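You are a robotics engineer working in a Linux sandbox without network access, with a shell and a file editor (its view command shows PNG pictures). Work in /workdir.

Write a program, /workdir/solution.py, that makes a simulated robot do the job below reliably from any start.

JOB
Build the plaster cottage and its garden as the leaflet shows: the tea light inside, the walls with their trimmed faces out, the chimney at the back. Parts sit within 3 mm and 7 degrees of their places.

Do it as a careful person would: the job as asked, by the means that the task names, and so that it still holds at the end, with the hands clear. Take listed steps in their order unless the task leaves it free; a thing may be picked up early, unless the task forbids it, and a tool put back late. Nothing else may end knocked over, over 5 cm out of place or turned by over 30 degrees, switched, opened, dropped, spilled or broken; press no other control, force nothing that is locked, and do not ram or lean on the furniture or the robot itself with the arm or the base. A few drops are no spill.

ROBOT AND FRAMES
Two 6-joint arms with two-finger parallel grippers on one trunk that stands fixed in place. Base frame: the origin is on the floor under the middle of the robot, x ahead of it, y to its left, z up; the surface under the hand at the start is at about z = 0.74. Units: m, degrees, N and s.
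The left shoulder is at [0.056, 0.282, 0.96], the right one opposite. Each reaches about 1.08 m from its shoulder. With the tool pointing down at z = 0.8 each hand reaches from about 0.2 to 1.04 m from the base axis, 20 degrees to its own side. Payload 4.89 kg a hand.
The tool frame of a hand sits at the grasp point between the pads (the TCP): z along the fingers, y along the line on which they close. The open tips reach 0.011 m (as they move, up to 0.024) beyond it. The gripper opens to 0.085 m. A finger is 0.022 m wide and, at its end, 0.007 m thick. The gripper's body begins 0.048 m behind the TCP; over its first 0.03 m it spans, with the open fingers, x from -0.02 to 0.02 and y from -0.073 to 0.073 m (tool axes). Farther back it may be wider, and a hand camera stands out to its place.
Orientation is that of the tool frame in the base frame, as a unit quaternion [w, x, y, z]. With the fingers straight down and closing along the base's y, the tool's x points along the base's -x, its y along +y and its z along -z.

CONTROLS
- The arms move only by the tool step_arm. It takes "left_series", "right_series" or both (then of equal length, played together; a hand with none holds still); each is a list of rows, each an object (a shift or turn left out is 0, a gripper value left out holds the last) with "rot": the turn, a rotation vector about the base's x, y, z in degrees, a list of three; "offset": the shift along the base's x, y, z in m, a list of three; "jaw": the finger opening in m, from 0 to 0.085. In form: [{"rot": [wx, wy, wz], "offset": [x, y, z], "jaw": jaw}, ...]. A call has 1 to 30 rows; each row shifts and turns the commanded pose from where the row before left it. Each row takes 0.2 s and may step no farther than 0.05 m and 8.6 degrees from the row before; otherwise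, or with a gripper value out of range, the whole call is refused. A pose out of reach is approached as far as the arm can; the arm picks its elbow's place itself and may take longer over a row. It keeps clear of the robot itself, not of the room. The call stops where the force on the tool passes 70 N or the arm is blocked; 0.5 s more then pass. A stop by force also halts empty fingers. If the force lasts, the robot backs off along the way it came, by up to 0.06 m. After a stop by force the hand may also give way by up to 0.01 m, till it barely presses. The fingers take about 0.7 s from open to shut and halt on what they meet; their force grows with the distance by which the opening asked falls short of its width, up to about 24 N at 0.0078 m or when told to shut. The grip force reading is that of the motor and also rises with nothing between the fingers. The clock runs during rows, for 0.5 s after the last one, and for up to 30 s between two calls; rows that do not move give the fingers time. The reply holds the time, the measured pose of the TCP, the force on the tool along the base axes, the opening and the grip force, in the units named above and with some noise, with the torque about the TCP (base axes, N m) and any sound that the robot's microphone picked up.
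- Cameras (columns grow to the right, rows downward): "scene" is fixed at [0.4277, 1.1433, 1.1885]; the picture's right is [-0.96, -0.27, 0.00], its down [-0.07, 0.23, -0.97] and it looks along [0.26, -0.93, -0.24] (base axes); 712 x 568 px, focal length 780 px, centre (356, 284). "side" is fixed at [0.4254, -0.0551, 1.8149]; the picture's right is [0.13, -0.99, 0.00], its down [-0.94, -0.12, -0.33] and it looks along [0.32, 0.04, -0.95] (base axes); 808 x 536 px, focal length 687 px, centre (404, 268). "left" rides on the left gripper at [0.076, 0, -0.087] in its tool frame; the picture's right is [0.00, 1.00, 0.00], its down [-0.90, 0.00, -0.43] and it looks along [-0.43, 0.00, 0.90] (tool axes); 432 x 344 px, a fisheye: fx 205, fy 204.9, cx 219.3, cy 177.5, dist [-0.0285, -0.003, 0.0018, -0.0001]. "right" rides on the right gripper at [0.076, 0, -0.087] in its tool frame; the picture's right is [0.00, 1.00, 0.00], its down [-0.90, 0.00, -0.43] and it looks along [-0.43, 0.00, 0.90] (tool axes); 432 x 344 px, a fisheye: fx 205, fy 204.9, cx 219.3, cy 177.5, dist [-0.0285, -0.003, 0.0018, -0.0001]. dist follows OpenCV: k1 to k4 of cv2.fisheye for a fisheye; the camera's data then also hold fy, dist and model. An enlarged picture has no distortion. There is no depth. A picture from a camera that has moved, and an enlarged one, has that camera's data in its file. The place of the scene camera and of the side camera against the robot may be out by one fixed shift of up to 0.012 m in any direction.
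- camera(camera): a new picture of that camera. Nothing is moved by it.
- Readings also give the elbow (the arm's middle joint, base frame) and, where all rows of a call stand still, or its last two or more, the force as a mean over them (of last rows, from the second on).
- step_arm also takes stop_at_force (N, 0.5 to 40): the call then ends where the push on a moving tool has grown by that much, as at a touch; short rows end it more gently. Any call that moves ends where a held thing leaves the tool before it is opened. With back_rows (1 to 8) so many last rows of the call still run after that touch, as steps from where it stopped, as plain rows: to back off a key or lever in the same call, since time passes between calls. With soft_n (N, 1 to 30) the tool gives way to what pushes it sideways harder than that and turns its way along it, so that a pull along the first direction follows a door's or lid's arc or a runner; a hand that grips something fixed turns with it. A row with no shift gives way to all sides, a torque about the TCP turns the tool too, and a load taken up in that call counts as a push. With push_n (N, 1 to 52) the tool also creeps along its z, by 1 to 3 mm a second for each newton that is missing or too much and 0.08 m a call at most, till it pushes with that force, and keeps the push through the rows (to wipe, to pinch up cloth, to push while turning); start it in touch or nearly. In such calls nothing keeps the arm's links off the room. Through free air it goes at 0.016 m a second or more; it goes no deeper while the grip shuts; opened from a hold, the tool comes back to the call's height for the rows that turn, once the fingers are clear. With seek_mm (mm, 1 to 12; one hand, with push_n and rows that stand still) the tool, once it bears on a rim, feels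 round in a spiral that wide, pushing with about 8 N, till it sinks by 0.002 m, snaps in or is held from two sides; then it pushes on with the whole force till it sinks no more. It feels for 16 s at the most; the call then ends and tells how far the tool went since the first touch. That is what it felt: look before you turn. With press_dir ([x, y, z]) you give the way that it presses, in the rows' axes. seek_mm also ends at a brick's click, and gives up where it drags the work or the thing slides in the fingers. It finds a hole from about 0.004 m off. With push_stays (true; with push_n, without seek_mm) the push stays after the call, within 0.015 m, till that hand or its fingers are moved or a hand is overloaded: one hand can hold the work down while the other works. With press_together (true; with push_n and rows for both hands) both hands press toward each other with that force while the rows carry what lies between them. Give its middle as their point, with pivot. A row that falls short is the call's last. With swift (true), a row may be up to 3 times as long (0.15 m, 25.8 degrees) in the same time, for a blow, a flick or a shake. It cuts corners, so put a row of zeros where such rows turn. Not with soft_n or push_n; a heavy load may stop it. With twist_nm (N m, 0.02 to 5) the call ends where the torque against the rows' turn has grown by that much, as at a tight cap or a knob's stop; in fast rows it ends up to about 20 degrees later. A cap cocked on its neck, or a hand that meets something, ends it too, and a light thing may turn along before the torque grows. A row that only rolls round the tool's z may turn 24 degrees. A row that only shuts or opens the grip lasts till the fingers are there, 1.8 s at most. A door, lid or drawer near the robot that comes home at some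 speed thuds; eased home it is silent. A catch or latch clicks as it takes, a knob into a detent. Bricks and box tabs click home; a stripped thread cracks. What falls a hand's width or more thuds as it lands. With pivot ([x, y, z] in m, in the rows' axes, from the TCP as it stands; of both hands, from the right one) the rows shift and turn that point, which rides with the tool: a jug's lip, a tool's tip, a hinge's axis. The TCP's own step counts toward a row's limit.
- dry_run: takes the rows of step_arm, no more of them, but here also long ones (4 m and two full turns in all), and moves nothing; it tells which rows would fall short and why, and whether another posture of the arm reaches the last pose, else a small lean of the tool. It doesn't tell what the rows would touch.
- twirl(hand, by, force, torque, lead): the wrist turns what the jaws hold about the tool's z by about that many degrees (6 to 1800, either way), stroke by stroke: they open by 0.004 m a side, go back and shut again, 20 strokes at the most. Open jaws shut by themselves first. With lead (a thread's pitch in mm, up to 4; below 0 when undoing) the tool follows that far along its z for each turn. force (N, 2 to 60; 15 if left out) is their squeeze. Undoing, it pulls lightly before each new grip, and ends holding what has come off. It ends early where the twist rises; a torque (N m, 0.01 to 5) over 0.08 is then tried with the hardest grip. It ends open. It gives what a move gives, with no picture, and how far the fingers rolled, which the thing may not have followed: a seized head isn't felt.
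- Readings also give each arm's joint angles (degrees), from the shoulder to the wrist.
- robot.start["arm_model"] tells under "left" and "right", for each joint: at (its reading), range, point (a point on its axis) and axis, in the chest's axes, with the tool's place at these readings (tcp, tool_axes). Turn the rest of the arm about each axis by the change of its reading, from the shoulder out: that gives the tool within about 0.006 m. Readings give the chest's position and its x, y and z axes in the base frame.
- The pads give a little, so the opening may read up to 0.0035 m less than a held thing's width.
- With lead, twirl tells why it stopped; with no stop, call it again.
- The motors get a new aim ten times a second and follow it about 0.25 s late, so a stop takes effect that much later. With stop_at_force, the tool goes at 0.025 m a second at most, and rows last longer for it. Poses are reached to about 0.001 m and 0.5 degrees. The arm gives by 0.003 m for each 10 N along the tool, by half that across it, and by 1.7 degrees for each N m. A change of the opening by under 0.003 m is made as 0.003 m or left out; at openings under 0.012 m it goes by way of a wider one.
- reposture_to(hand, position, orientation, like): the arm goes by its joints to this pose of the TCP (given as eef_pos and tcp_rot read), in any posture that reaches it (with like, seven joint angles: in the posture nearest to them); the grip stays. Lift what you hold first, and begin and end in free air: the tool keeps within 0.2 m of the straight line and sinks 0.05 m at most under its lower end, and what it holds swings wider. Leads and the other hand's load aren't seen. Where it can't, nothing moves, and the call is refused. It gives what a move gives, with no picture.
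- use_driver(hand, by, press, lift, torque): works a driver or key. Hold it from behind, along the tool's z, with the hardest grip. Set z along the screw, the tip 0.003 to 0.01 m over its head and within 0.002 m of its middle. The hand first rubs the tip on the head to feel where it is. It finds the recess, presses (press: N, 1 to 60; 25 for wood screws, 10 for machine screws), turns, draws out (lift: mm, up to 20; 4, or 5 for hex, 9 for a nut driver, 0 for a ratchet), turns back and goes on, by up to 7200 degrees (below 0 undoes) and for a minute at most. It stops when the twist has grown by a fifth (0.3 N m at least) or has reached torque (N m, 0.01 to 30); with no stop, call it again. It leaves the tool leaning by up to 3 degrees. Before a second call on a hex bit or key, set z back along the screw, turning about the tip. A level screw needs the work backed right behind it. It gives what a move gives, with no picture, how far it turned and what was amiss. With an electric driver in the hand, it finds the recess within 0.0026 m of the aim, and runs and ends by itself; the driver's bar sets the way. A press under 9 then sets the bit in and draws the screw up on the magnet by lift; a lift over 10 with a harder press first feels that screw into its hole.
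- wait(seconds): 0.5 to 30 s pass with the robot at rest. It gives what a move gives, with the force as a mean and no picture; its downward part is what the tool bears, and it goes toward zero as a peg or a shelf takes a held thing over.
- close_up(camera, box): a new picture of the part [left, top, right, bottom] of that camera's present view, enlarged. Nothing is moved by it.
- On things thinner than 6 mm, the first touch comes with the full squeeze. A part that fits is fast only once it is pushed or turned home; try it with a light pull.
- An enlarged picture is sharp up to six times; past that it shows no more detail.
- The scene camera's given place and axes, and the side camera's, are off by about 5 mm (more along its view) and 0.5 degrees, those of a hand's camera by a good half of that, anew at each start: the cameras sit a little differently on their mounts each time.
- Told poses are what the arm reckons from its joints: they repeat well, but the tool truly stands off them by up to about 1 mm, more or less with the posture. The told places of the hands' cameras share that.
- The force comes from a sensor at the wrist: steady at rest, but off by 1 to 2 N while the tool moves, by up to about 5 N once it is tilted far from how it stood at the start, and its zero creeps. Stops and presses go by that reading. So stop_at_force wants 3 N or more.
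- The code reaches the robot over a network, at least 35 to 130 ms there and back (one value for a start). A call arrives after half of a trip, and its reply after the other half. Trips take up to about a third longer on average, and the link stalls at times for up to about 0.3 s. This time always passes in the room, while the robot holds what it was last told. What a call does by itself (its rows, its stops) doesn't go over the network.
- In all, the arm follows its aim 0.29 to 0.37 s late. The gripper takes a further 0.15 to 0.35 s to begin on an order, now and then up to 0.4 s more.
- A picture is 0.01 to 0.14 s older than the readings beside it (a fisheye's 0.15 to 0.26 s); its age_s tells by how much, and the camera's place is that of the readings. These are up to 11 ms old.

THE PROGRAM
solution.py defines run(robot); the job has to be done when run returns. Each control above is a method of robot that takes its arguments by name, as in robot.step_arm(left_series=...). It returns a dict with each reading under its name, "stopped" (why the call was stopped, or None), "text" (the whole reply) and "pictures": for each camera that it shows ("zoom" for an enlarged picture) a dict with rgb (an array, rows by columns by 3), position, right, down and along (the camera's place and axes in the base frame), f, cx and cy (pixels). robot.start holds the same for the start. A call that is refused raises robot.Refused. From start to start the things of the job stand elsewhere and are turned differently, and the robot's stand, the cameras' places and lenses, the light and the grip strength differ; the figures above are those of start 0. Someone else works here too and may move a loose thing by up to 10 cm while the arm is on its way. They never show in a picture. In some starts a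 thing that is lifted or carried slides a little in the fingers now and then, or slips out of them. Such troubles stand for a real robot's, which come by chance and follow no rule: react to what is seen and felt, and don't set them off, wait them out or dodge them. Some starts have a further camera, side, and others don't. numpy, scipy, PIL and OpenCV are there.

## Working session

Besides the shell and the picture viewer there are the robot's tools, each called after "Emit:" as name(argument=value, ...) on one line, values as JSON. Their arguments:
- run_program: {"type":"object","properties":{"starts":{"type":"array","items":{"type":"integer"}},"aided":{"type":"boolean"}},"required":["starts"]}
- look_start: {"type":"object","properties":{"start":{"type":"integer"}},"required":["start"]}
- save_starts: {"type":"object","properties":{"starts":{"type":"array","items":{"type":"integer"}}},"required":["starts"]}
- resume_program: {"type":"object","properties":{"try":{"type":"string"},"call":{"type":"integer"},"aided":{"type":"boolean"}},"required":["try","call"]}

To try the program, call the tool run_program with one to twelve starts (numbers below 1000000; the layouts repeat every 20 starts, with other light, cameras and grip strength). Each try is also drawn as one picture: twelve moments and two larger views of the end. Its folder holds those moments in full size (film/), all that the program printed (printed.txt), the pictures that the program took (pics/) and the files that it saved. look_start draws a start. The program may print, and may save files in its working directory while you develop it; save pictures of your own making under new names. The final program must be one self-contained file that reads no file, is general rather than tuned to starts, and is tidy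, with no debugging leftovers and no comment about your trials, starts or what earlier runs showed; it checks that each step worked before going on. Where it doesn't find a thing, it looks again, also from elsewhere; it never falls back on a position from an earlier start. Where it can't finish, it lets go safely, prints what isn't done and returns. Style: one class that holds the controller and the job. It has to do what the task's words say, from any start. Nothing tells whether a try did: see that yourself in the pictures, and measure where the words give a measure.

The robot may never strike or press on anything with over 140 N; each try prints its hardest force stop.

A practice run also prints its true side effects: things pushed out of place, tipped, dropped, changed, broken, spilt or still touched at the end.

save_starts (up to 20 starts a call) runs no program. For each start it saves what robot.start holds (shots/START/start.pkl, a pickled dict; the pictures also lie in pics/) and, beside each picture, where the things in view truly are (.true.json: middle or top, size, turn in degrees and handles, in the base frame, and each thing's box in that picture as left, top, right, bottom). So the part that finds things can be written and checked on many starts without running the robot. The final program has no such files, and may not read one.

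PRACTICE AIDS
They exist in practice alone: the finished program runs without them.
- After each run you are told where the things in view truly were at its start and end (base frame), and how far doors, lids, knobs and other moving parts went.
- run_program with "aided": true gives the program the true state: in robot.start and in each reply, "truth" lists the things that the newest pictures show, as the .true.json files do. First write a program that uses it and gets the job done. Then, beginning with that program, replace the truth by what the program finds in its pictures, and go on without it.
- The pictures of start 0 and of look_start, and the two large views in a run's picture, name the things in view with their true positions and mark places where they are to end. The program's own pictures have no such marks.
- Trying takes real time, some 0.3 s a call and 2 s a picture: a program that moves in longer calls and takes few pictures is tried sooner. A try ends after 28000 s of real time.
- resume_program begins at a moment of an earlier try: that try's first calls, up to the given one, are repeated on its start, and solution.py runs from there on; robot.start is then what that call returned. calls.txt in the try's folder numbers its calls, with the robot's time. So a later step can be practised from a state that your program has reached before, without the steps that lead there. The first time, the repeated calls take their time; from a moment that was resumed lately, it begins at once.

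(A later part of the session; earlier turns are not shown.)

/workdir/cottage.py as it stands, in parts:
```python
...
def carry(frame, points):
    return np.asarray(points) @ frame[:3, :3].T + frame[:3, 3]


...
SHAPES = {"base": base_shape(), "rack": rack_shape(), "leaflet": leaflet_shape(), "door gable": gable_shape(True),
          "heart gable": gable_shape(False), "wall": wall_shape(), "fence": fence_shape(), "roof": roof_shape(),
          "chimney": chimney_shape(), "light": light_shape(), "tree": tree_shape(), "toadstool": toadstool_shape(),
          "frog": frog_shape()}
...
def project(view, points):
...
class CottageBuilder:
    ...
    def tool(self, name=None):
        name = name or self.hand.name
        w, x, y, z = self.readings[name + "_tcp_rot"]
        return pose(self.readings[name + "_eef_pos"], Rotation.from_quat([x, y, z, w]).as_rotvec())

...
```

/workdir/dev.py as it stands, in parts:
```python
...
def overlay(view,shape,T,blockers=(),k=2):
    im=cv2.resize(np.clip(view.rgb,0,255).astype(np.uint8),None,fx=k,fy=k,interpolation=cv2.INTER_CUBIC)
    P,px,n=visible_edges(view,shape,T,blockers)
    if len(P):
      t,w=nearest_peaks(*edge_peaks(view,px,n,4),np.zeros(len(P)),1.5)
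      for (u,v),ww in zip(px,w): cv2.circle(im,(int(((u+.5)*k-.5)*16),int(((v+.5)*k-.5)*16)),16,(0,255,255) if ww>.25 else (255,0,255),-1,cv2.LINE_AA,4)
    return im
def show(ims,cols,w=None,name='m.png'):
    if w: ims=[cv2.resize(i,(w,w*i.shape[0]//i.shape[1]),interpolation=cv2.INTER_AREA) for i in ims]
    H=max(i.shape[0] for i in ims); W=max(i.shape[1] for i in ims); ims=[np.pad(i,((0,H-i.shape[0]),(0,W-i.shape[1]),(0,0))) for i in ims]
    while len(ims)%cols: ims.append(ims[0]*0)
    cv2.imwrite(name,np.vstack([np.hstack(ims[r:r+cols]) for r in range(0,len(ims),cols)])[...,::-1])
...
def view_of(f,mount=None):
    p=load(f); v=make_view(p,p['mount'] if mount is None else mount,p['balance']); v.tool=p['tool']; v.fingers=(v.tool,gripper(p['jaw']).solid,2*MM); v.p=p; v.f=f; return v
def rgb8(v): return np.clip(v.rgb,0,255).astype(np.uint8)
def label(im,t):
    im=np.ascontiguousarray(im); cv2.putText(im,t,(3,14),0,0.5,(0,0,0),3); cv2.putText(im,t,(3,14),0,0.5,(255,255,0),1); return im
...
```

```bash
cd /workdir && cat src/i_look.py src/j_job.py z_spy.py dev.py
```

```text
    def visit(self, target, tilts, distances):
        """Aims the camera at the target, with the other hand if this one can't; False if neither can."""
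        for name in sorted(HANDS, key=lambda name: name != self.hand.name)[:1 if self.load else 2]:
            tool = self.station(name, target, np.radians([0, 25, -25, 50, -50, 80, -80]), np.radians(tilts), distances)
            if tool is not None:
                self.use(name)
                if not self.load:
                    self.hand.opening = WIDEST
                self.travel(tool)
                return True
        return False

    def calibrate(self, thing):
        """Finds how the working hand's camera truly sits, from several views of a thing; returns the last view."""
        target = carry(thing.pose, UP * PLATE * MM)
        square = wrap(heading(thing.pose) + np.pi / 2 - self.bearing(self.hand.name, target), np.pi) / DEG
        views = []
        for yaws, tilts, distance in (((-80, -60), (16, 28), 0.24), ((0,), (16, 28), 0.38), ((80, 60), (16, 28), 0.24),
                                      ((square, square / 2), (36, 44), 0.29)):
            tool = self.station(self.hand.name, target, np.radians(yaws), np.radians(tilts), (distance, distance + 0.04))
            if tool is not None:
                self.travel(tool)
                views.append(self.picture(carry(thing.pose, np.vstack([thing.shape.corners * 1.1, (0, 0, 0.1)]))))
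        mount, frame, count = calibrate(views, thing.shape, thing.pose, self.hand.mount, TABLE, [self.blockers(view, thing) for view in views])
        if count < 3:
            thing.lost = True
            raise Setback(f"the {thing.kind} isn't where it was")
        self.hand.mount, self.hand.calibrated = mount, True
        self.settle(thing, frame)
        views[-1].camera = views[-1].told @ mount
        return views[-1]

    def unexplained(self, view, point, thing):
        """Whether a patch of colour at this point may be the thing, given the others that are known."""
        others = [other for other in self.things if other is not thing and not other.lost and other.support is not thing]
        foot = np.array([[*point[:2], self.level + 5 * MM]])
        return (0.4 < point[0] < 1.3 and self.wall < point[1] < 0.42
                and clearance(foot, [piece for other in others for piece in other.obstacles], 0.02) > 8 * MM
                and unhidden(view, point[None], [view.fingers] + [(other.pose, other.shape.solid, 0) for other in others])[0])

    def sighting(self, view, thing):
        """The best sign of a lost thing in the view, or None."""
        blockers = [blocker for blocker in self.blockers(view)
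                    if not any(other.support is thing and blocker[0] is other.pose for other in self.things)]
        results = search(view, thing.kind, self.level, blockers, lambda point: self.unexplained(view, point, thing))
        for found in results:
            found.merit *= min(1.0, found.whole / (0.5 if thing.kind in FURNISHINGS else 0.95)) ** 2
            if thing is self.rack and thing.pose is not None and length(turn_between(thing.pose, found.pose)) > np.pi / 2:
                found.pose = found.pose @ upright(0, 0, 0, np.pi)
        return max(results, key=lambda found: found.merit, default=None)

    def look_for(self, things):
        """Searches the table tile by tile, from where the things were last seen, till none of them is lost."""
        last_seen = [tuple(thing.pose[:2, 3]) for thing in things if thing.lost and thing.pose is not None]
        doubtful = []
        for x, y in last_seen + sorted(TILES, key=lambda tile: length(np.subtract(tile, last_seen[0])) if last_seen else 0):
            lost = [thing for thing in things if thing.lost]
            if not lost:
                break
            y = max(y, self.wall + 0.13)
            if not self.load:
                self.use("left" if y > 0.1 else "right")
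            if not self.visit(np.array([x, y, self.level]), (8, 16, 24, 32, 40, 48), (0.45,)):
                continue
            views = {}
            for thing in lost:
                wide = thing.kind in FURNISHINGS
                if wide not in views:
                    views[wide] = self.picture(None if wide else post(oval(x, y, TILE_RADIUS), [self.level + 0.02]))
                found = self.sighting(views[wide], thing)
                if found and found.merit > SURE:
                    self.settle(thing, found.pose)
                elif found and found.merit > LIKELY:
                    doubtful.append((found, thing, views[wide]))
        for found, thing, view in sorted(doubtful, key=lambda entry: -entry[0].merit):
            if thing.lost and self.unexplained(view, carry(found.pose, thing.shape.middle), thing):
                self.settle(thing, found.pose)

    def find_wall(self):
        if self.visit(np.array([*TILES[0], self.level]), (8, 16), (0.45,)):
            end = table_end(self.picture(), self.level)
            if end is not None:
                self.wall = min(self.wall, end - 0.02)

    def survey(self):
        """Finds whatever is lost or not yet known, and calibrates each hand's camera once."""
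        self.look_for([self.base, self.rack] + [self.leaflet] * (not self.hands["right"].calibrated))
        if self.base.lost or self.rack.lost:
            raise Setback("the base or the rack can't be found")
        if not self.hands["left"].calibrated and not any(thing.support is self.rack for thing in self.things):
            for _, x, y in RACK_SLOTS:
                self.add("door gable", self.rack.pose @ upright(x * MM, y * MM, FLOOR * MM), self.rack)
        if not self.hands["right"].calibrated:
            self.use("right")
            self.calibrate(self.base)
            self.table.pose[2, 3] = self.base.pose[2, 3]
        self.look_for([thing for thing in self.things if thing.kind not in FURNISHINGS])
        if not self.hands["left"].calibrated:
            self.use("left")
            view = self.calibrate(self.rack)
            self.things = [thing for thing in self.things if thing.support is not self.rack]
            frame, panels = rack_contents(view, self.rack.pose, self.blockers(view))
            self.settle(self.rack, frame)
            for kind, found in panels:
                self.add(kind, found.pose, self.rack)

    def confirm(self, view, thing, shift=8 * MM, turn=8 * DEG):
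        """Renews a thing's pose from the view; False if it isn't there."""
        found = judge(view, thing.kind, thing.pose, shift, turn, self.blockers(view, thing))
        if found.merit > LIKELY:
            self.settle(thing, found.pose)
        return found.merit > LIKELY

    def inspect(self, part):
        """Renews a part's pose from close by, and that of the base or rack that it stands on."""
        for tilts in ((16, 26, 36, 46), (4, 30, 42)):
            middle = carry(part.pose, part.shape.middle)
            if not self.visit(middle, tilts, np.array([0.16, 0.2, 0.25]) + part.shape.radius):
                break
            reach = part.shape.radius + (0.05 if part.support else 0.015)
            view = self.picture(middle + box(*[(-reach * 0.7, reach * 0.7)] * 3))
            if part.support and not self.confirm(view, part.support, 8 * MM, 3 * DEG):
                continue
            if self.confirm(view, part, *((3 * MM, 4 * DEG) if part.support else ())):
                return
        lost = part.support or part
        lost.lost = True
        raise Setback(f"the {lost.kind} isn't where it was")

    # ------------------------------------------------------------ moving one part

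    def placed(self, name):
        return next((thing for thing in self.things if thing.place == name), None)

    def spot(self, name):
        """A place of the leaflet, as a seat on what bears it."""
        kind, x, y, z, yaw = PLACES[name]
        entry = ENTRIES.get(kind, PLATE - FLOOR) * MM
        if kind == "chimney":
            return Record(place=name, support=self.placed("roof"), seat=upright(0, PEG * MM, RIDGE_TOP * MM), entry=entry)
        outward = pose((0, -0.4 * MM * kind.endswith("gable"), 0))
        return Record(place=name, support=self.base, seat=upright(x * MM, y * MM, z * MM, yaw * DEG) @ outward, entry=entry)

    def rests(self, part):
        """Spots where a part can be set down for another grip: a free slot of the rack, or free table."""
        slots = [(x * MM, y * MM, FLOOR * MM) for size, x, y in RACK_SLOTS if part.kind.endswith(size)]
        if slots:
            others = np.array([thing.pose[:3, 3] for thing in self.things if thing is not part and not thing.lost])
            return [Record(place=None, support=self.rack, seat=upright(*slot, yaw), entry=(PLATE - FLOOR) * MM)
                    for slot in slots if length(others - carry(self.rack.pose, slot)).min() > 0.02 for yaw in (0, np.pi)]
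        known = np.vstack([carry(thing.pose, thing.shape.corners) for thing in self.things if thing.pose is not None])
        obstacles, radius = self.obstacles(part)[1:], part.shape.radius
        grid = box(np.arange(known[:, 0].min() + radius + 0.01, 0.96, 0.025), np.arange(-0.55, 0.25, 0.025), [self.level + 5 * MM])
        rooms = np.array([clearance(point[None], obstacles, radius + 0.06) - radius for point in grid])
        chosen = []
        for k in np.argsort(length(grid[:, :2] - (0.7, -0.25)) - 5 * rooms):
            if rooms[k] > 0.01 and len(chosen) < 3 and all(length(grid[k] - point) > 0.1 for point in chosen):
                chosen.append(grid[k])
        return [Record(place=None, support=self.table, seat=upright(x, y, 0, yaw), entry=0.0)
                for x, y, _ in chosen for yaw in np.arange(0, period(part.kind) or DEG, 30 * DEG)]

    def plan(self, name):
        """The part for a place and its next move."""
        kind, options = PLACES[name][0], []
        for part in self.things:
            if part.kind == kind and not part.place and not part.lost:
                scene = Record(kind=kind, obstacles=self.obstacles(part), hand=self.hand.name, known={})
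                move = first_move(scene, part.pose, self.spot(name), self.rests(part))
                if move:
                    options.append((part, move))
        if not options:
            raise Setback(f"no {kind} can be reached")
        return min(options, key=lambda option: option[1].cost)

    def take(self, part, grip):
        """Grips a part, notes how it sits in the fingers and lifts it clear."""
        tool = part.pose @ grip.tool
        self.hand.opening = grip.opening
        self.travel(self.above(tool, 0.02))
        self.trim(self.hand.aim)
        if not self.feel(shifted(tool, UP * 3 * MM), 5 * MM):
            raise Setback(f"the fingers met something on the way to the {part.kind}")
        self.trim(tool)
        self.set_fingers(0.0)
        if abs(self.gap() - grip.width) > 4 * MM:
            self.set_fingers(grip.opening)
            raise Setback(f"the grip on the {part.kind} failed")
        self.load = Record(part=part, grip=grip, held=invert(grip.tool), bias=np.eye(4))
        part.support = None
        view = self.picture(carry(self.tool() @ self.load.held, part.shape.corners * 1.2))
        standing = judge(view, part.kind, part.pose, 3 * MM, 3 * DEG, self.blockers(view, part))
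        if standing.share > LIKELY:
            self.load.held = invert(view.tool) @ standing.pose
        self.load.bias = invert(self.seen_in_hand(view).pose) @ view.tool @ self.load.held
        self.rise(0.022)

    def seen_in_hand(self, view):
        """Fits the held part, which can slide and turn between the pads."""
        load = self.load
        pads = view.tool @ pose((0, 0, tip_reach(load.grip.width) - 8 * MM))
        start = view.tool @ load.held @ invert(load.bias)
        return fit(view, load.part.shape, start, [6 * MM, 0, 8 * MM, 0, 10 * DEG, 0], [view.fingers], pads)

    def check_load(self, view):
        """Renews how the part sits in the fingers."""
        if abs(self.gap() - self.load.grip.width) > 5 * MM:
            raise Setback(f"the {self.load.part.kind} slipped out")
        found = self.seen_in_hand(view)
        if found.share > LIKELY:
            self.load.held = invert(view.tool) @ found.pose @ self.load.bias
            self.load.part.pose = view.tool @ self.load.held

    def sight(self, move, shift):
        """One picture of the held part and its seat; renews both. False if the support isn't there."""
        support, part = move.spot.support, self.load.part
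        goal = support.pose @ move.seat
        reach = part.shape.radius + 0.04
        view = self.picture(np.vstack([carry(self.tool() @ self.load.held, part.shape.corners),
                                       post(oval(*goal[:2, 3], reach), [goal[2, 3]])]))
        self.check_load(view)
        return support is self.table or self.confirm(view, support, shift, shift / 0.15)

    def put(self, move):
        """Carries the held part to its seat, feels it home and lets go."""
        support, part, entry = move.spot.support, self.load.part, move.spot.entry
        narrows = BETWEEN_GABLES if part.kind == "wall" and move.spot.place else entry

        def over(height, nudge=(0, 0)):
            return shifted(support.pose @ move.seat @ pose((*np.multiply(nudge, MM), 0)), UP * height) @ invert(self.load.held)

        self.travel(self.above(self.aloft(over(narrows)), 0))
        if not self.sight(move, 8 * MM):
            support.lost = True
            raise Setback(f"the {support.kind} isn't where it was")
        self.go(within_reach(self.hand.name, over(narrows + 0.03), LEAST_SPARE), over(narrows + 8 * MM), step=0.03)
        for nudge in NUDGES:
            self.sight(move, 3 * MM)
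            self.trim(over(narrows + 2.5 * MM, nudge))
            if narrows == entry or (self.feel(over(narrows - 6 * MM, nudge), 1.5 * MM) and self.feel(over(entry + 2.5 * MM, nudge), 4 * MM)):
                self.feel(over(-3 * MM, nudge), 1.2 * MM)
            short = (self.tool() - over(0))[2, 3]
            if short < max(2.5 * MM, min(entry / 2, 4 * MM)):
                break
            self.go(over(narrows + 8 * MM), step=0.01)
        else:
            raise Setback(f"the {part.kind} doesn't go into its place")
        self.set_fingers(move.grip.opening)
        self.load = None
        part.support = None if support is self.table else support
        self.settle(part, support.pose @ move.seat)
        self.rise()

    def misfit(self, part, spot):
        """How far a part is from its seat, as a share of what is allowed."""
        off = invert(spot.support.pose @ spot.seat) @ part.pose
        turn = wrap(heading(off), period(part.kind)) if period(part.kind) else 0.0
        return max(length(off[:3, 3]) / (3 * MM), abs(turn) / (7 * DEG))

    def fill(self, name):
        """Brings a part to one place of the leaflet and checks that it sits there."""
        for _ in range(5):
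            part, move = self.plan(name)
            self.use(move.hand)
            before = part.pose
            self.inspect(part)
            if length((part.pose - before)[:3, 3]) > 5 * MM or length(turn_between(before, part.pose)) > 4 * DEG:
                continue
            self.use(move.hand)
            self.take(part, move.grip)
            self.put(move)
            if move.spot.place:
                self.inspect(part)
                if self.misfit(part, move.spot) < 0.75:
                    part.place = name
                    return
        raise Setback(f"the {name} doesn't come to its place")

    def recover(self):
        """Brings the hand to free air after a setback."""
        if self.load:
            raise RuntimeError("load")
        self.rise()

    # ------------------------------------------------------------ the whole job

    def build(self):
        self.use("right")
        self.find_wall()
        for name in PLACES:
            for _ in range(ATTEMPTS):
                try:
                    self.survey()
                    self.fill(name)
                    break
                except Setback as setback:
                    print(f"{name}: {setback}")
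                    self.recover()
            else:
                break
        self.park()
        missing = [name for name in PLACES if not self.placed(name)]
        print("Not done: " + ", ".join(missing) if missing else "The cottage and its garden are built.")


def run(robot):
    CottageBuilder(robot).build()


import pickle,traceback,time
np.set_printoptions(precision=1,suppress=True,linewidth=200)
NAMES={'garden base':'base','panel rack':'rack','door gable':'door gable','heart gable':'heart gable','window wall':'wall','picket fence':'fence','cottage roof':'roof','chimney':'chimney','battery tea light':'light','garden tree':'tree','toadstool':'toadstool','pond frog':'frog','leaflet':'leaflet'}
LOG=open('log.txt','w',buffering=1)
def log(*a): print(*a,file=LOG)
def desc(T): return np.r_[T[:3,3]*1000,np.cross(UP,T[:3,2])[:2]/DEG,heading(T)/DEG]
def delta(A,B): return np.r_[(B-A)[:3,3]*1000,turn_between(A,B)/DEG]
class Spy:
    def __init__(s,r): s.r=r; s.start=r.start; s.Refused=r.Refused; s.truth=r.start.get('truth'); s.pic=None; s.calls=0
    def __getattr__(s,k):
        def f(**a):
            o=getattr(s.r,k)(**a); s.calls+=1
            if o.get('pictures'): s.pic=list(o['pictures'].values())[0]
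            if o.get('truth') is not None: s.truth=o['truth']
            if o.get('stopped'): log('   STOP',s.calls,o['stopped'][:150])
            if 'thud' in o.get('text','') or 'crack' in o.get('text',''): log('   SOUND',o['text'][-300:])
            return o
        return f
_judge=judge
def judge(view,kind,frame,shift,turn,blockers):
    f=_judge(view,kind,frame,shift,turn,blockers); view.last=f; return f
class Saver(CottageBuilder):
    n=0
    def L(s,*a): log(f"{s.readings['t']:.0f}s c{s.robot.calls} {s.hand.name[0] if s.hand else ''}",*a)
    def err(s,kind,T):
        c=carry(T,SHAPES[kind].middle); ts=[t for t in s.robot.truth or [] if NAMES.get(t['name'])==kind]
        if not ts or kind=='leaflet': return ''
        t=min(ts,key=lambda t:length(c-t['centre']))
        return f"err {(c-t['centre'])*1000} yaw {wrap(heading(T)-t['yaw']*DEG,period(kind) or 1e-9)/DEG:.1f} tilt {t['tilt']}"
    def picture(self,points=None):
        v=super().picture(points); v.n=self.n
        p=dict(self.robot.pic); p.update(truth=self.robot.truth,tool=v.tool,jaw=self.gap(),hand=self.hand.name,balance=self.hand.balance,mount=self.hand.mount,
            things=[(t.kind,t.pose,t.place) for t in self.things if not t.lost],table=self.level,held=(self.load.part.kind,self.load.held) if self.load else None,t=self.readings['t'])
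        p['rgb']=cv2.imencode('.png',np.ascontiguousarray(p['rgb']))[1]
        pickle.dump(p,open('v%03d.pkl'%self.n,'wb')); self.n+=1
        return v
    def calibrate(s,thing):
        v=super().calibrate(thing); s.L('calibrated',delta(np.eye(4),s.hand.mount),'z %.4f'%thing.pose[2,3],s.err(thing.kind,thing.pose)); return v
    def sighting(s,view,thing):
        f=super().sighting(view,thing)
        if f and f.merit>.2: s.L(f'v{view.n} sighting',thing.kind,'%.2f'%f.merit,s.err(thing.kind,f.pose))
        return f
    def confirm(s,view,thing,*a):
        b=thing.pose; r=super().confirm(view,thing,*a); f=view.last
        s.L(f'v{view.n} confirm',thing.kind,f'merit {f.merit:.2f} share {f.share:.2f} n {f.count} d',delta(b,f.pose)[[0,1,5]],s.err(thing.kind,f.pose)); return r
    def plan(s,name):
        p,m=super().plan(name); s.L('== PLAN',name,m.hand,'relay' if not m.spot.place else '',f'cost {m.cost:.1f}',desc(m.grip.tool),'at',desc(p.pose)[[0,1,5]]); return p,m
    def trim(s,goal):
        c=s.robot.calls; super().trim(goal); s.L('  trim',s.robot.calls-c,delta(goal,s.tool()))
    def feel(s,goal,step):
        r=super().feel(goal,step); s.L('  feel',r,delta(goal,s.tool()),np.array(s.readings[s.hand.name+'_force'])); return r
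    def seen_in_hand(s,view):
        f=super().seen_in_hand(view); s.L(f'v{view.n}   in hand share {f.share:.2f} n {f.count}',f.change[[0,2,4]]/[MM,MM,DEG],'held-nominal',delta(np.eye(4),s.load.grip.tool@s.load.held),'gap %.1f'%(s.gap()*1000),s.err(s.load.part.kind,f.pose@s.load.bias)); return f
    def misfit(s,part,spot):
        r=super().misfit(part,spot); s.L('misfit %.2f'%r,desc(invert(spot.support.pose@spot.seat)@part.pose)); return r
    def recover(s):
        s.L('RECOVER',traceback.format_exc().splitlines()[-1]); super().recover()
def run(robot):
    b=Saver(Spy(robot))
    try: b.build()
    except Exception: log(traceback.format_exc()); print(traceback.format_exc()[-600:])
    b.L('END')
import glob,pickle,time,importlib,sys,os
os.chdir('/workdir')
open('cottage.py','w').write(''.join(open(f).read() for f in sorted(glob.glob('src/[a-y]_*.py'))))
from cottage import *
np.set_printoptions(precision=2,suppress=True,linewidth=180)
def load(f):
    p=pickle.load(open(f,'rb'))
    if 'rgb' in p and p['rgb'].ndim<3: p['rgb']=cv2.imdecode(p['rgb'],1)
    return p
def overlay(view,shape,T,blockers=(),k=2):
    im=cv2.resize(np.clip(view.rgb,0,255).astype(np.uint8),None,fx=k,fy=k,interpolation=cv2.INTER_CUBIC)
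    P,px,n=visible_edges(view,shape,T,blockers)
    if len(P):
      t,w=nearest_peaks(*edge_peaks(view,px,n,4),np.zeros(len(P)),1.5)
      for (u,v),ww in zip(px,w): cv2.circle(im,(int(((u+.5)*k-.5)*16),int(((v+.5)*k-.5)*16)),16,(0,255,255) if ww>.25 else (255,0,255),-1,cv2.LINE_AA,4)
    return im
def show(ims,cols,w=None,name='m.png'):
    if w: ims=[cv2.resize(i,(w,w*i.shape[0]//i.shape[1]),interpolation=cv2.INTER_AREA) for i in ims]
    H=max(i.shape[0] for i in ims); W=max(i.shape[1] for i in ims); ims=[np.pad(i,((0,H-i.shape[0]),(0,W-i.shape[1]),(0,0))) for i in ims]
    while len(ims)%cols: ims.append(ims[0]*0)
    cv2.imwrite(name,np.vstack([np.hstack(ims[r:r+cols]) for r in range(0,len(ims),cols)])[...,::-1])
def desc(T): return np.r_[T[:3,3]*1000,np.cross(UP,T[:3,2])[:2]/DEG,heading(T)/DEG]
def view_of(f,mount=None):
    p=load(f); v=make_view(p,p['mount'] if mount is None else mount,p['balance']); v.tool=p['tool']; v.fingers=(v.tool,gripper(p['jaw']).solid,2*MM); v.p=p; v.f=f; return v
def rgb8(v): return np.clip(v.rgb,0,255).astype(np.uint8)
def label(im,t):
    im=np.ascontiguousarray(im); cv2.putText(im,t,(3,14),0,0.5,(0,0,0),3); cv2.putText(im,t,(3,14),0,0.5,(255,255,0),1); return im
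NAMES={'garden base':'base','panel rack':'rack','door gable':'door gable','heart gable':'heart gable','window wall':'wall','picket fence':'fence','cottage roof':'roof','chimney':'chimney','battery tea light':'light','garden tree':'tree','toadstool':'toadstool','pond frog':'frog','leaflet':'leaflet'}
def true_pose(t):
    k=NAMES[t['name']]; T=upright(*t['centre'],t['yaw']*DEG)
    mid=np.array([0,0.0965,0.1325]) if k=='leaflet' else SHAPES[k].middle
    T=T@pose(-mid); T[2,3]=t['foot_top_z'][0]; return k,T
def true_things(i):
    from truths import truth
    seen=truth(i%20)
    for f in glob.glob(f'runs/0??_start{i%20+20}/v00[19].pkl')[:2]: seen=seen+(load(f)['truth'] or [])
    out=[]
    for t in seen:
        if t['name'] in NAMES:
            k,T=true_pose(t)
            if not any(k==a and length(T[:3,3]-B[:3,3])<.005 for a,B in out): out.append((k,T))
    return out
STARTS=(20,21,22,23,25,26,30,31,32,33,34,37)
def chart(Y,w=950,h=300,title=''):
    Y=np.asarray(Y,float).reshape(len(Y),-1); im=np.full((h,w,3),255,np.uint8); m=np.abs(Y).max()*1.05
    f=lambda i,y:(int(40+i*(w-50)/len(Y)),int(h/2-y/m*h/2))
    st=10**np.floor(np.log10(m)); st=st/2 if m/st<3 else st
    for y in np.arange(-np.floor(m/st)*st,m,st): cv2.line(im,f(0,y),f(len(Y),y),(210,210,210)); cv2.putText(im,'%.2g'%round(y,6),(0,f(0,y)[1]+4),0,.4,(0,0,0))
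    for k,col in zip(range(Y.shape[1]),[(255,0,0),(0,160,0),(0,0,255),(200,150,0),(200,0,200),(0,180,180)]):
        for i in range(len(Y)):
            cv2.circle(im,f(i,Y[i,k]),2,col,-1)
            if i: cv2.line(im,f(i-1,Y[i-1,k]),f(i,Y[i,k]),col,1,cv2.LINE_AA)
    cv2.putText(im,title,(50,14),0,.5,(0,0,0)); return im
```

```bash
cd /workdir && ls runs; sed -n '/== PLAN tea/,$p' runs/010_start0/log.txt | cut -c1-200 | grep -v trim | head -120
```

```text
002_start0
003_start0
004_start0
005_start0
006_start0
008_start1
008_start10
008_start12
008_start14
009_start20
009_start21
009_start22
009_start23
009_start25
009_start26
009_start30
009_start31
009_start32
009_start33
009_start34
009_start37
010_start0
011_start0
011_start21
88s c60 l == PLAN tea light right  cost 1.1 [  -0.    -0.    33.2   -0.     0.  -150. ] at [662.8  19.8   0. ]
97s c63 r v28 confirm light merit 0.73 share 0.87 n 182 d [4.  1.7 0. ] err [-0.2  0.5 -0.5] yaw 0.0 tilt 0
105s c70 r   feel True [-0.4 -0.1  0.3 -0.   0.   0.1] [ 0.4 -0.3 -0.4]
111s c76 r v29   in hand share 0.70 n 147 [-0.7  1.2  1.1] held-nominal [-0.4 -1.1  0.  -0.   0.  -0. ] gap 34.8 err [ 0.6 -0.4 -1.4] yaw 0.0 tilt 0
115s c79 r v30   in hand share 0.79 n 147 [ 0.1 -0.  -0.2] held-nominal [-0.4 -1.1  0.  -0.   0.  -0. ] gap 34.8 err [-0.6 -0.7  0.4] yaw 0.0 tilt 0
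115s c79 r v30 confirm base merit 0.97 share 0.98 n 318 d [-0.   0.4  0. ] err [-1.4  0.5 -0. ] yaw -0.8 tilt 0
117s c81 r v31   in hand share 0.84 n 147 [ 0.2 -0.2 -0.3] held-nominal [-0.4 -1.1  0.   0.1 -0.1 -0. ] gap 34.8 err [-1.1 -0.7  0.4] yaw -0.0 tilt 0
117s c81 r v31 confirm base merit 0.87 share 0.88 n 180 d [ 0.1 -0.6 -0.2] err [-1.4 -0.1 -0. ] yaw -0.9 tilt 0
   STOP 87 stopped in row 6 (right hand): the force on the tool changed by as much as was asked; the commanded pose now lies on the row's line, as far along as t
124s c87 r   feel False [ 0.2  0.4 10.1 -0.3  0.2 -0.4] [-0.4 -0.9 -1.4]
126s c89 r v32   in hand share 0.82 n 147 [-0.  0. -0.] held-nominal [-0.5 -1.1  0.3  0.2 -0.4  0. ] gap 34.8 err [-1.2 -0.3  0.9] yaw 0.0 tilt 0
126s c89 r v32 confirm base merit 0.87 share 0.88 n 180 d [-0.1  0.   0.2] err [-1.5 -0.1 -0. ] yaw -0.8 tilt 0
   STOP 95 stopped in row 12 (right hand): the force on the tool changed by as much as was asked; the commanded pose now lies on the row's line, as far along as 
134s c95 r   feel False [-0.1  0.2  3.8 -0.2  0.1 -0.1] [-0.7 -0.8  0.6]
138s c99 r v33 confirm base merit 0.98 share 0.99 n 370 d [-0.4  0.  -0. ] err [-1.9 -0.1 -0. ] yaw -0.8 tilt 0
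138s c99 r v33 confirm light merit 0.63 share 0.82 n 144 d [-0.1  0.5  0. ] err [-1.  -0.5 -0.5] yaw -0.0 tilt 0
138s c99 r misfit 0.18 [-0.5 -0.1 -0.   0.  -0.  75. ]
138s c99 r == PLAN back gable left relay cost 11.7 [ -0.    0.   76.5  -0.    0.  180. ] at [876.4 188.4 -60.4]
146s c102 l v34 confirm rack merit 0.92 share 0.92 n 121 d [ 0.2 -0.5 -0. ] err [-0.6  0.4  0.1] yaw -0.4 tilt 0
146s c102 l v34 confirm heart gable merit 0.60 share 0.96 n 370 d [-1.2  0.2 -0.8] err [0.4 0.2 0.3] yaw -0.2 tilt 0
158s c109 l   feel True [-0.2  0.2 -0.  -0.4  0.4  0.1] [ 0.2 -0.6  0. ]
164s c116 l v35   in hand share 0.96 n 98 [ 0.4 -2.  -1.5] held-nominal [-1.2 -0.2  0.  -0.   0.  -1.1] gap 10.0 err [-0.6  0.3  1.2] yaw -1.2 tilt 0
171s c119 l v36   in hand share 0.91 n 117 [-0.   1.2  1.9] held-nominal [-1.2 -0.2  0.  -0.   0.  -1.1] gap 10.0 err [ 0.2 -0.2 -1.3] yaw -1.4 tilt 0
171s c119 l v36 confirm rack merit 0.92 share 0.92 n 185 d [-1.   1.8  0.2] err [-1.6  2.2  0.1] yaw -0.1 tilt 0
173s c121 l v37   in hand share 0.95 n 117 [-0.1  0.2 -0.1] held-nominal [-3.2 -0.2 -1.1 -0.   1.9 -1.1] gap 10.0 err [ 0.5 -0.4 -0.9] yaw -1.4 tilt 1
173s c121 l v37 confirm rack merit 0.92 share 0.92 n 135 d [ 1.  -1.8 -0.3] err [-0.6  0.4  0.1] yaw -0.4 tilt 0
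   STOP 127 stopped in row 12 (left hand): the force on the tool changed by as much as was asked; the commanded pose now lies on the row's line, as far along as t
182s c127 l   feel False [ 0.2 -0.5  2.3 -0.3  0.2 -0.1] [ 0.6 -0.2  1.3]
185s c129 l == PLAN back gable left  cost 5.1 [ 25.9  -0.   69.6  -0.  -26.9  -0. ] at [875.3 188.4 118.6]
189s c131 l v38 confirm rack merit 0.95 share 0.96 n 107 d [-0.4  0.5 -0.1] err [0.  0.9 0.1] yaw 0.5 tilt 0
189s c131 l v38 confirm heart gable merit 0.45 share 0.90 n 220 d [-0.2 -0.3  1.6] err [-0.3  0.4  0.3] yaw 0.1 tilt 0
201s c138 l   feel True [-0.   0.3 -0.1  0.2  0.5 -0. ] [-0.7  0.4 -0.1]
207s c145 l v39   in hand share 0.14 n 90 [-2.  -0.5  3.3] held-nominal [ 0.  0.  0. -0. -0.  0.] gap 10.0 err [-0.3 -0.5  0.5] yaw -0.1 tilt 0
212s c148 l v40   in hand share 0.86 n 91 [ 0.2  3.6 -0.8] held-nominal [ 0.  0.  0. -0. -0.  0.] gap 10.0 err [-0.4 -1.1 -3.7] yaw 0.3 tilt 0
212s c148 l v40 confirm base merit 0.90 share 0.95 n 763 d [0.8 0.9 0.4] err [-1.1  0.8 -0. ] yaw -0.4 tilt 0
215s c150 l v41   in hand share 0.91 n 93 [ 1.8 -3.3 -2.5] held-nominal [-2.3  0.  -3.   0.   0.8  0. ] gap 10.0 err [-0.2  1.5 -0.1] yaw -0.3 tilt 1
215s c150 l v41 confirm base merit 0.79 share 0.95 n 491 d [ 0.  -0.1 -0.2] err [-1.1  0.7 -0. ] yaw -0.6 tilt 0
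   STOP 156 stopped in row 8 (left hand): the force on the tool changed by as much as was asked; the commanded pose now lies on the row's line, as far along as th
223s c156 l   feel False [-0.4 -1.1  8.4  0.1 -0.1  0.3] [ 0.7 -2.  -0.7]
224s c158 l v42   in hand share 0.95 n 93 [ 0.  -0.2  0.3] held-nominal [-1.6  0.   0.   0.   3.3  0. ] gap 10.0 err [-0.4  2.4 -0.5] yaw 0.2 tilt 4
224s c158 l v42 confirm base merit 0.80 share 0.95 n 488 d [-0. -0. -0.] err [-1.1  0.7 -0. ] yaw -0.6 tilt 0
   STOP 164 stopped in row 12 (left hand): the force on the tool changed by as much as was asked; the commanded pose now lies on the row's line, as far along as t
233s c164 l   feel False [-0.   0.4  4.  -0.8  0.1  0.2] [-0.2  0.  -0.6]
239s c168 l v43 confirm base merit 0.98 share 0.99 n 522 d [ 0.1 -0.7  0.3] err [-1.  0. -0.] yaw -0.3 tilt 0
239s c168 l v43 confirm heart gable merit 0.45 share 0.89 n 269 d [-0.6 -0.   0.5] err [-0.2  0.2  0.1] yaw 0.2 tilt 0
239s c168 l misfit 0.19 [ 0.   0.6 -0.   0.   0.   0.5]
239s c168 l == PLAN front gable left  cost 0.9 [ -0.9   0.   77.1  -0.    5.  180. ] at [822.1 287.1 -61.2]
242s c170 l v44 confirm rack merit 0.98 share 0.98 n 255 d [-0.1 -0.1  0.1] err [-0.1  0.8  0.1] yaw 0.5 tilt 0
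242s c170 l v44 confirm door gable merit 0.92 share 0.92 n 347 d [-0.7 -0.2 -0.3] err [-0.7  0.8  0.3] yaw 0.6 tilt 0
253s c177 l   feel True [-0.   0.5  0.   0.2  0.2  0.4] [ 0.3 -0.1 -0.4]
259s c184 l v45   in hand share 0.96 n 131 [ 0.3 -1.   0.1] held-nominal [-0.4 -0.2  0.  -0.  -0.  -0.7] gap 10.0 err [-0.6  0.6  0.1] yaw -0.2 tilt 0
264s c187 l v46   in hand share 0.95 n 131 [-0.1  0.2  0.3] held-nominal [-0.4 -0.2  0.  -0.  -0.  -0.7] gap 10.0 err [-0.3 -0.4 -0.7] yaw -0.6 tilt 0
264s c187 l v46 confirm base merit 0.66 share 1.00 n 506 d [ 0.3  0.4 -0. ] err [-0.7  0.4 -0. ] yaw -0.3 tilt 0
266s c189 l v47   in hand share 0.96 n 131 [ 0.2 -0.2 -0.2] held-nominal [-0.6 -0.2 -0.2 -0.   0.3 -0.7] gap 10.0 err [-0.5 -0.1 -0.2] yaw -0.6 tilt 0
266s c189 l v47 confirm base merit 0.66 share 0.99 n 426 d [-0.4 -0.1 -0. ] err [-1.1  0.3 -0. ] yaw -0.4 tilt 0
   STOP 195 stopped in row 12 (left hand): the force on the tool changed by as much as was asked; the commanded pose now lies on the row's line, as far along as t
275s c195 l   feel False [ 0.6  0.7  3.  -0.3  0.1 -0.1] [ 0.8 -0.6 -0.3]
281s c199 l v48 confirm base merit 0.97 share 0.97 n 679 d [ 0.4 -0.3  0. ] err [-0.7  0.  -0. ] yaw -0.4 tilt 0
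281s c199 l v48 confirm door gable merit 0.86 share 0.93 n 440 d [-0.1  0.3  1. ] err [-0.2 -0.3 -0.9] yaw 0.6 tilt 0
281s c199 l misfit 0.14 [-0.3 -0.1 -0.  -0.  -0.   1. ]
281s c199 l == PLAN left wall left  cost 1.5 [ 1.2 -0.  56.1 -0.  -5.  -0. ] at [764.9 255.8 -61.5]
284s c201 l v49 confirm rack merit 0.99 share 1.00 n 313 d [ 0.3 -0.1 -0. ] err [0.2 0.7 0.1] yaw 0.5 tilt 0
284s c201 l v49 confirm wall merit 0.91 share 0.91 n 195 d [-0.3 -0.3  0. ] err [0.8 0.4 0.3] yaw 0.5 tilt 0
296s c208 l   feel True [-0.8  0.3  0.3  0.2  0.1 -0.2] [0.9 0.3 0.5]
302s c215 l v50   in hand share 0.84 n 112 [-0.2  1.4 -2.3] held-nominal [-1.9  0.6 -0.   0.  -0.  -2.2] gap 10.0 err [-1.   3.  -2.3] yaw -2.3 tilt 1
308s c218 l v51   in hand share 0.90 n 115 [ 3.  -3.3  2.2] held-nominal [-1.9  0.6 -0.   0.  -0.  -2.2] gap 10.0 err [-2.1 -0.8  2.6] yaw -2.0 tilt 0
308s c218 l v51 confirm base merit 0.97 share 0.98 n 367 d [-0.   0.2  0.1] err [-0.7  0.2 -0. ] yaw -0.3 tilt 0
310s c220 l v52   in hand share 0.90 n 115 [ 0.  0. -0.] held-nominal [ 2.9  0.6  3.   0.1 -2.2 -2.2] gap 10.0 err [-1.5 -0.9  2.2] yaw -2.0 tilt 2
310s c220 l v52 confirm base merit 0.97 share 0.99 n 336 d [-0.2 -0.3 -0. ] err [-1.  -0.1 -0. ] yaw -0.3 tilt 0
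   STOP 226 stopped in row 6 (left hand): the force on the tool changed by as much as was asked; the commanded pose now lies on the row's line, as far along as th
318s c226 l   feel False [-0.5  0.8  2.7 -0.1 -0.1 -0. ] [0.1 0.5 0.9]
319s c228 l v53   in hand share 0.91 n 115 [ 0.  -0.   0.1] held-nominal [ 2.9  0.6  3.   0.1 -2.2 -2.2] gap 10.0 err [-1.9 -0.4  2.8] yaw -2.4 tilt 2
319s c228 l v53 confirm base merit 0.98 share 1.00 n 347 d [-0.3  0.1 -0. ] err [-1.3  0.1 -0. ] yaw -0.3 tilt 0
   STOP 234 stopped in row 6 (left hand): the force on the tool changed by as much as was asked; the commanded pose now lies on the row's line, as far along as th
326s c234 l   feel False [0.6 0.8 2.5 0.4 0.1 0. ] [0.  0.4 0.7]
328s c236 l v54   in hand share 0.86 n 115 [ 0.1 -0.  -0. ] held-nominal [ 3.   0.6  3.   0.1 -2.3 -2.2] gap 10.0 err [-1.5 -0.5  2.2] yaw -2.4 tilt 2
328s c236 l v54 confirm base merit 0.98 share 1.00 n 342 d [ 0.1  0.1 -0. ] err [-1.2  0.2 -0. ] yaw -0.4 tilt 0
335s c242 l   feel True [-0.3 -0.3  0.1  0.2  0.6  0.1] [0.5 0.  0. ]
338s c243 l   feel True [-0.4 -0.5 -0.6  0.2  0.6  0.1] [ 0.2 -0.9  0.1]
   STOP 244 stopped in row 6 (left hand): the force on the tool changed by as much as was asked; the commanded pose now lies on the row's line, as far along as th
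340s c244 l   feel False [-0.2 -1.1 11.   0.1  0.4 -0.1] [ 0.5 -0.6  0.1]
342s c246 l v55   in hand share 0.90 n 115 [-0.1  0.1 -0. ] held-nominal [ 3.   0.6  3.   0.1 -2.3 -2.2] gap 10.0 err [-1.6 -0.9  1.8] yaw -2.4 tilt 2
342s c246 l v55 confirm base merit 0.98 share 1.00 n 348 d [-0.  -0.3  0. ] err [-1.2 -0.1 -0. ] yaw -0.3 tilt 0
   STOP 252 stopped in row 6 (left hand): the force on the tool changed by as much as was asked; the commanded pose now lies on the row's line, as far along as th
349s c252 l   feel False [1.  1.3 2.4 0.1 0.4 0. ] [-0.4  0.4  1. ]
351s c254 l v56   in hand share 0.86 n 115 [ 0.1 -0.1  0. ] held-nominal [ 2.9  0.6  3.   0.1 -2.2 -2.2] gap 10.0 err [-1.6 -1.1  2.4] yaw -2.4 tilt 2
351s c254 l v56 confirm base merit 0.98 share 1.00 n 342 d [ 0.3  0.1 -0. ] err [-0.9  0.1 -0. ] yaw -0.4 tilt 0
   STOP 260 stopped in row 6 (left hand): the force on the tool changed by as much as was asked; the commanded pose now lies on the row's line, as far along as th
358s c260 l   feel False [ 0.7  0.8  4.  -0.1 -0.2  0.1] [-0.1  1.   1.2]
359s c262 l v57   in hand share 0.89 n 115 [-0.1 -0.  -0. ] held-nominal [ 3.   0.6  3.1  0.1 -2.3 -2.2] gap 10.0 err [-1.8 -0.3  2.6] yaw -2.4 tilt 2
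359s c262 l v57 confirm base merit 0.97 share 0.99 n 336 d [-0.1  0.1  0. ] err [-1.   0.1 -0. ] yaw -0.4 tilt 0
366s c268 l   feel True [ 0.5  1.1  1.7 -0.1 -0.   0.2] [-0.1  1.6  2.7]
   STOP 269 stopped in row 3 (left hand): the force on the tool changed by as much as was asked; the commanded pose now lies on the row's line, as far along as th
368s c269 l   feel False [ 0.   1.4 43.8  0.1 -0.   0.3] [-0.1  1.6  1.3]
369s c271 l v58   in hand share 0.78 n 118 [ 1.7  0.8 -6. ] held-nominal [ 3.   0.6  3.1  0.1 -2.2 -2.2] gap 10.0 err [-3.1 -0.9  1.6] yaw -2.3 tilt 3
369s c271 l v58 confirm base merit 0.97 share 0.99 n 343 d [-0.1 -0.6 -0.1] err [-1.1  0.6 -0. ] yaw 0.6 tilt 0
376s c277 l   feel True [-2.7  1.1 -0.7 -0.  -0.7 -0.2] [ 0.7 -0.5 -0.1]
379s c278 l   feel True [-2.4  1.3 -0.7 -0.  -0.8 -0.2] [ 0.5 -1.1  1.6]
   STOP 279 stopped in row 5 (left hand): the force on the tool changed by as much as was asked; the commanded pose now lies on the row's line, as far along as th
381s c279 l   feel False [-1.6  0.7 11.1 -0.  -0.8 -0.2] [ 1.  -1.5 -0.1]
399s c294 l RECOVER <run_path>.Setback: the arm fell short
Traceback (most recent call last):
  File "solution.py", line 1409, in build
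    self.fill(name)
    ~~~~~~~~~^^^^^^
  File "solution.py", line 1386, in fill
    self.put(move)
    ~~~~~~~~^^^^^^
  File "solution.py", line 1360, in put
    self.go(over(narrows + 8 * MM), step=0.01)
    ~~~~~~~^^^^^^^^^^^^^^^^^^^^^^^^^^^^^^^^^^^
  File "solution.py", line 1006, in go
    raise Setback("the arm fell short")
<run_path>.Setback: the arm fell short

During handling of the above exception, another exception occurred:

Traceback (most recent call last):
  File "solution.py", line 1484, in run
    try: b.build()
```

```bash
cd /workdir && cat > t20.py <<'E'
from dev import *
ims=[]
for n in range(33,59):
    v=view_of(f'runs/010_start0/v{n:03d}.pkl')
    if v.p['held'] is None: continue
    ims.append(label(cv2.resize(rgb8(v),(320,320)),f"{n} {v.p['held'][0]} {v.size}"))
show(ims,5)
E
python3 t20.py
```

```text
(no output)
```

View /workdir/m.png

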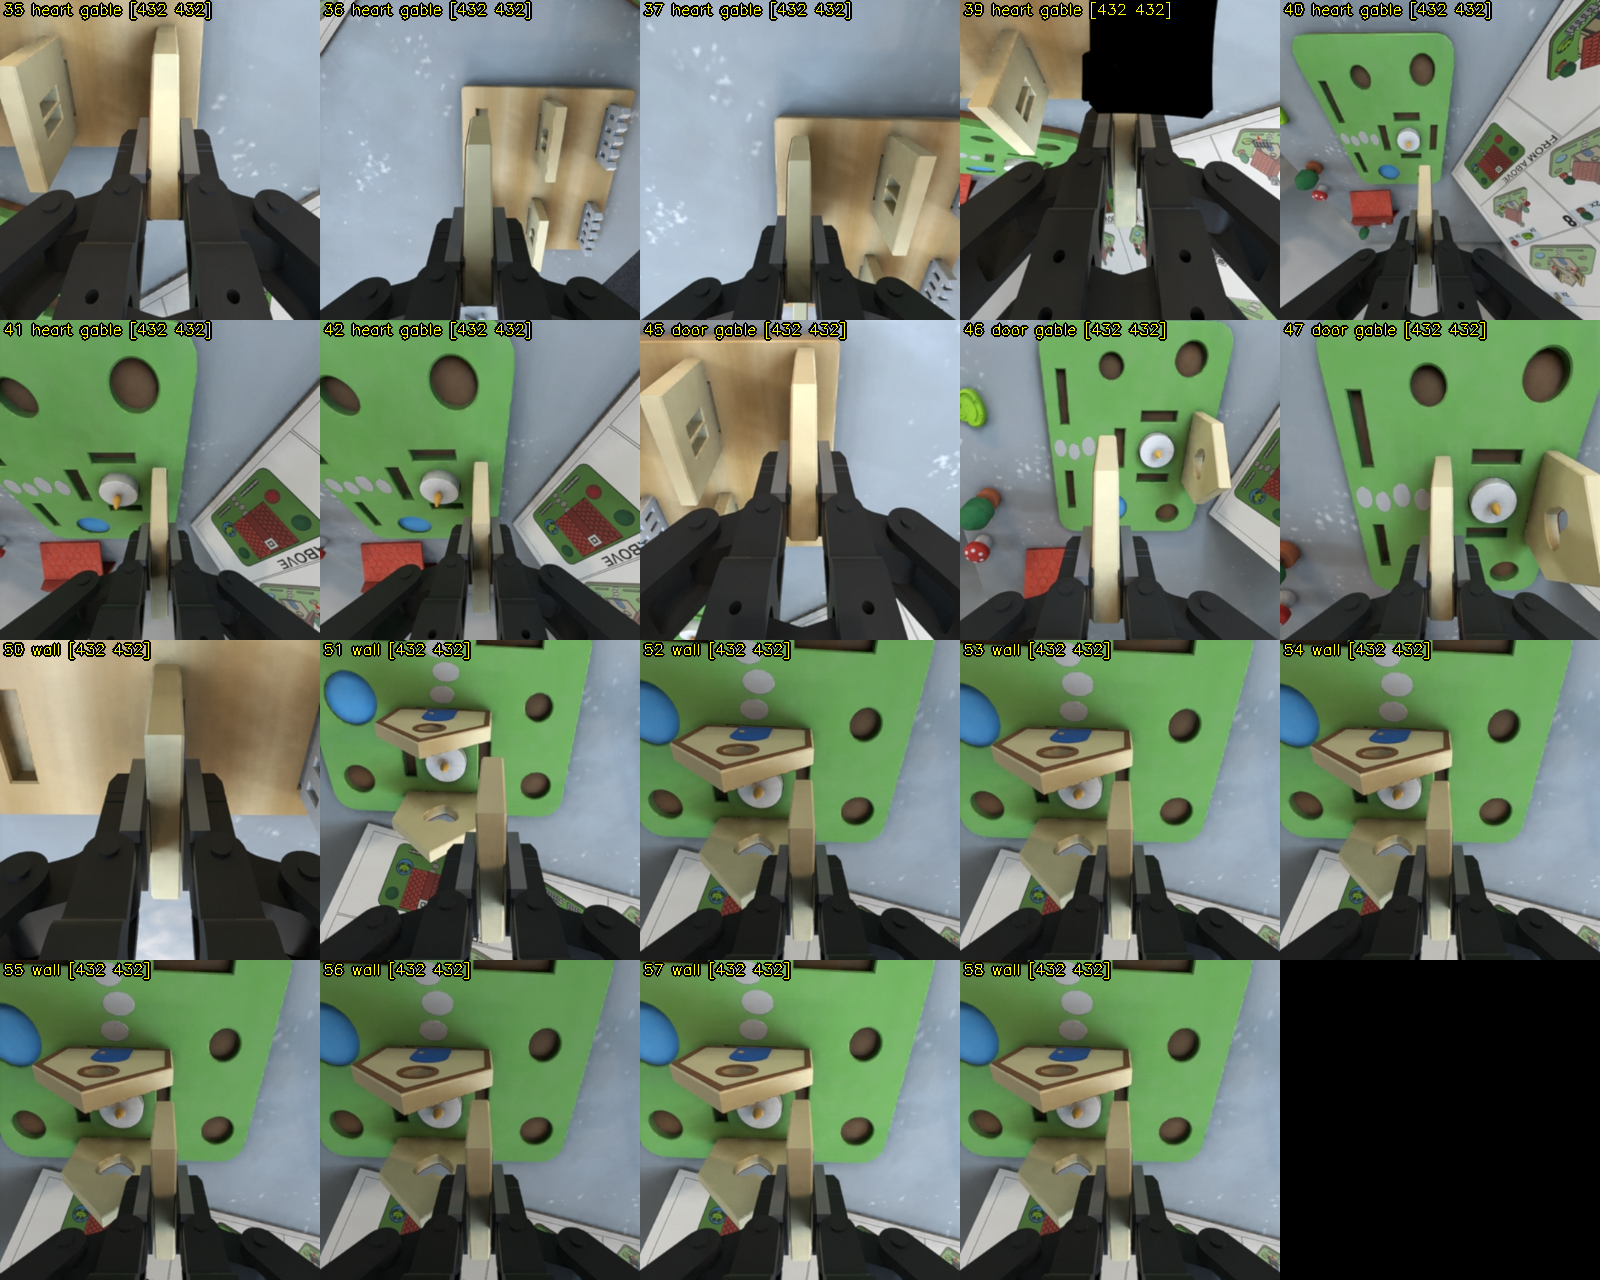

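```bash
cd /workdir && cat > t20.py <<'E'
from dev import *
ims=[]
for ref,ns in ((50,(50,51,52)),(45,(45,47)),(35,(35,37))):
  kind,held=view_of(f'runs/010_start0/v{ref:03d}.pkl').p['held']
  for n in ns:
    v=view_of(f'runs/010_start0/v{n:03d}.pkl'); T=v.tool@held
    im=overlay(v,SHAPES[kind],T,[v.fingers],3)
    px=(project(v,carry(T,SHAPES[kind].corners))+.5)*3
    c=int(px[:,0].mean()); y0=max(0,int(px[:,1].min())-40)
    ims.append(label(im[y0:y0+1000,max(0,c-110):c+110],f"{n} {kind}"))
show(ims,7)
E
python3 t20.py
```

```text
(no output)
```

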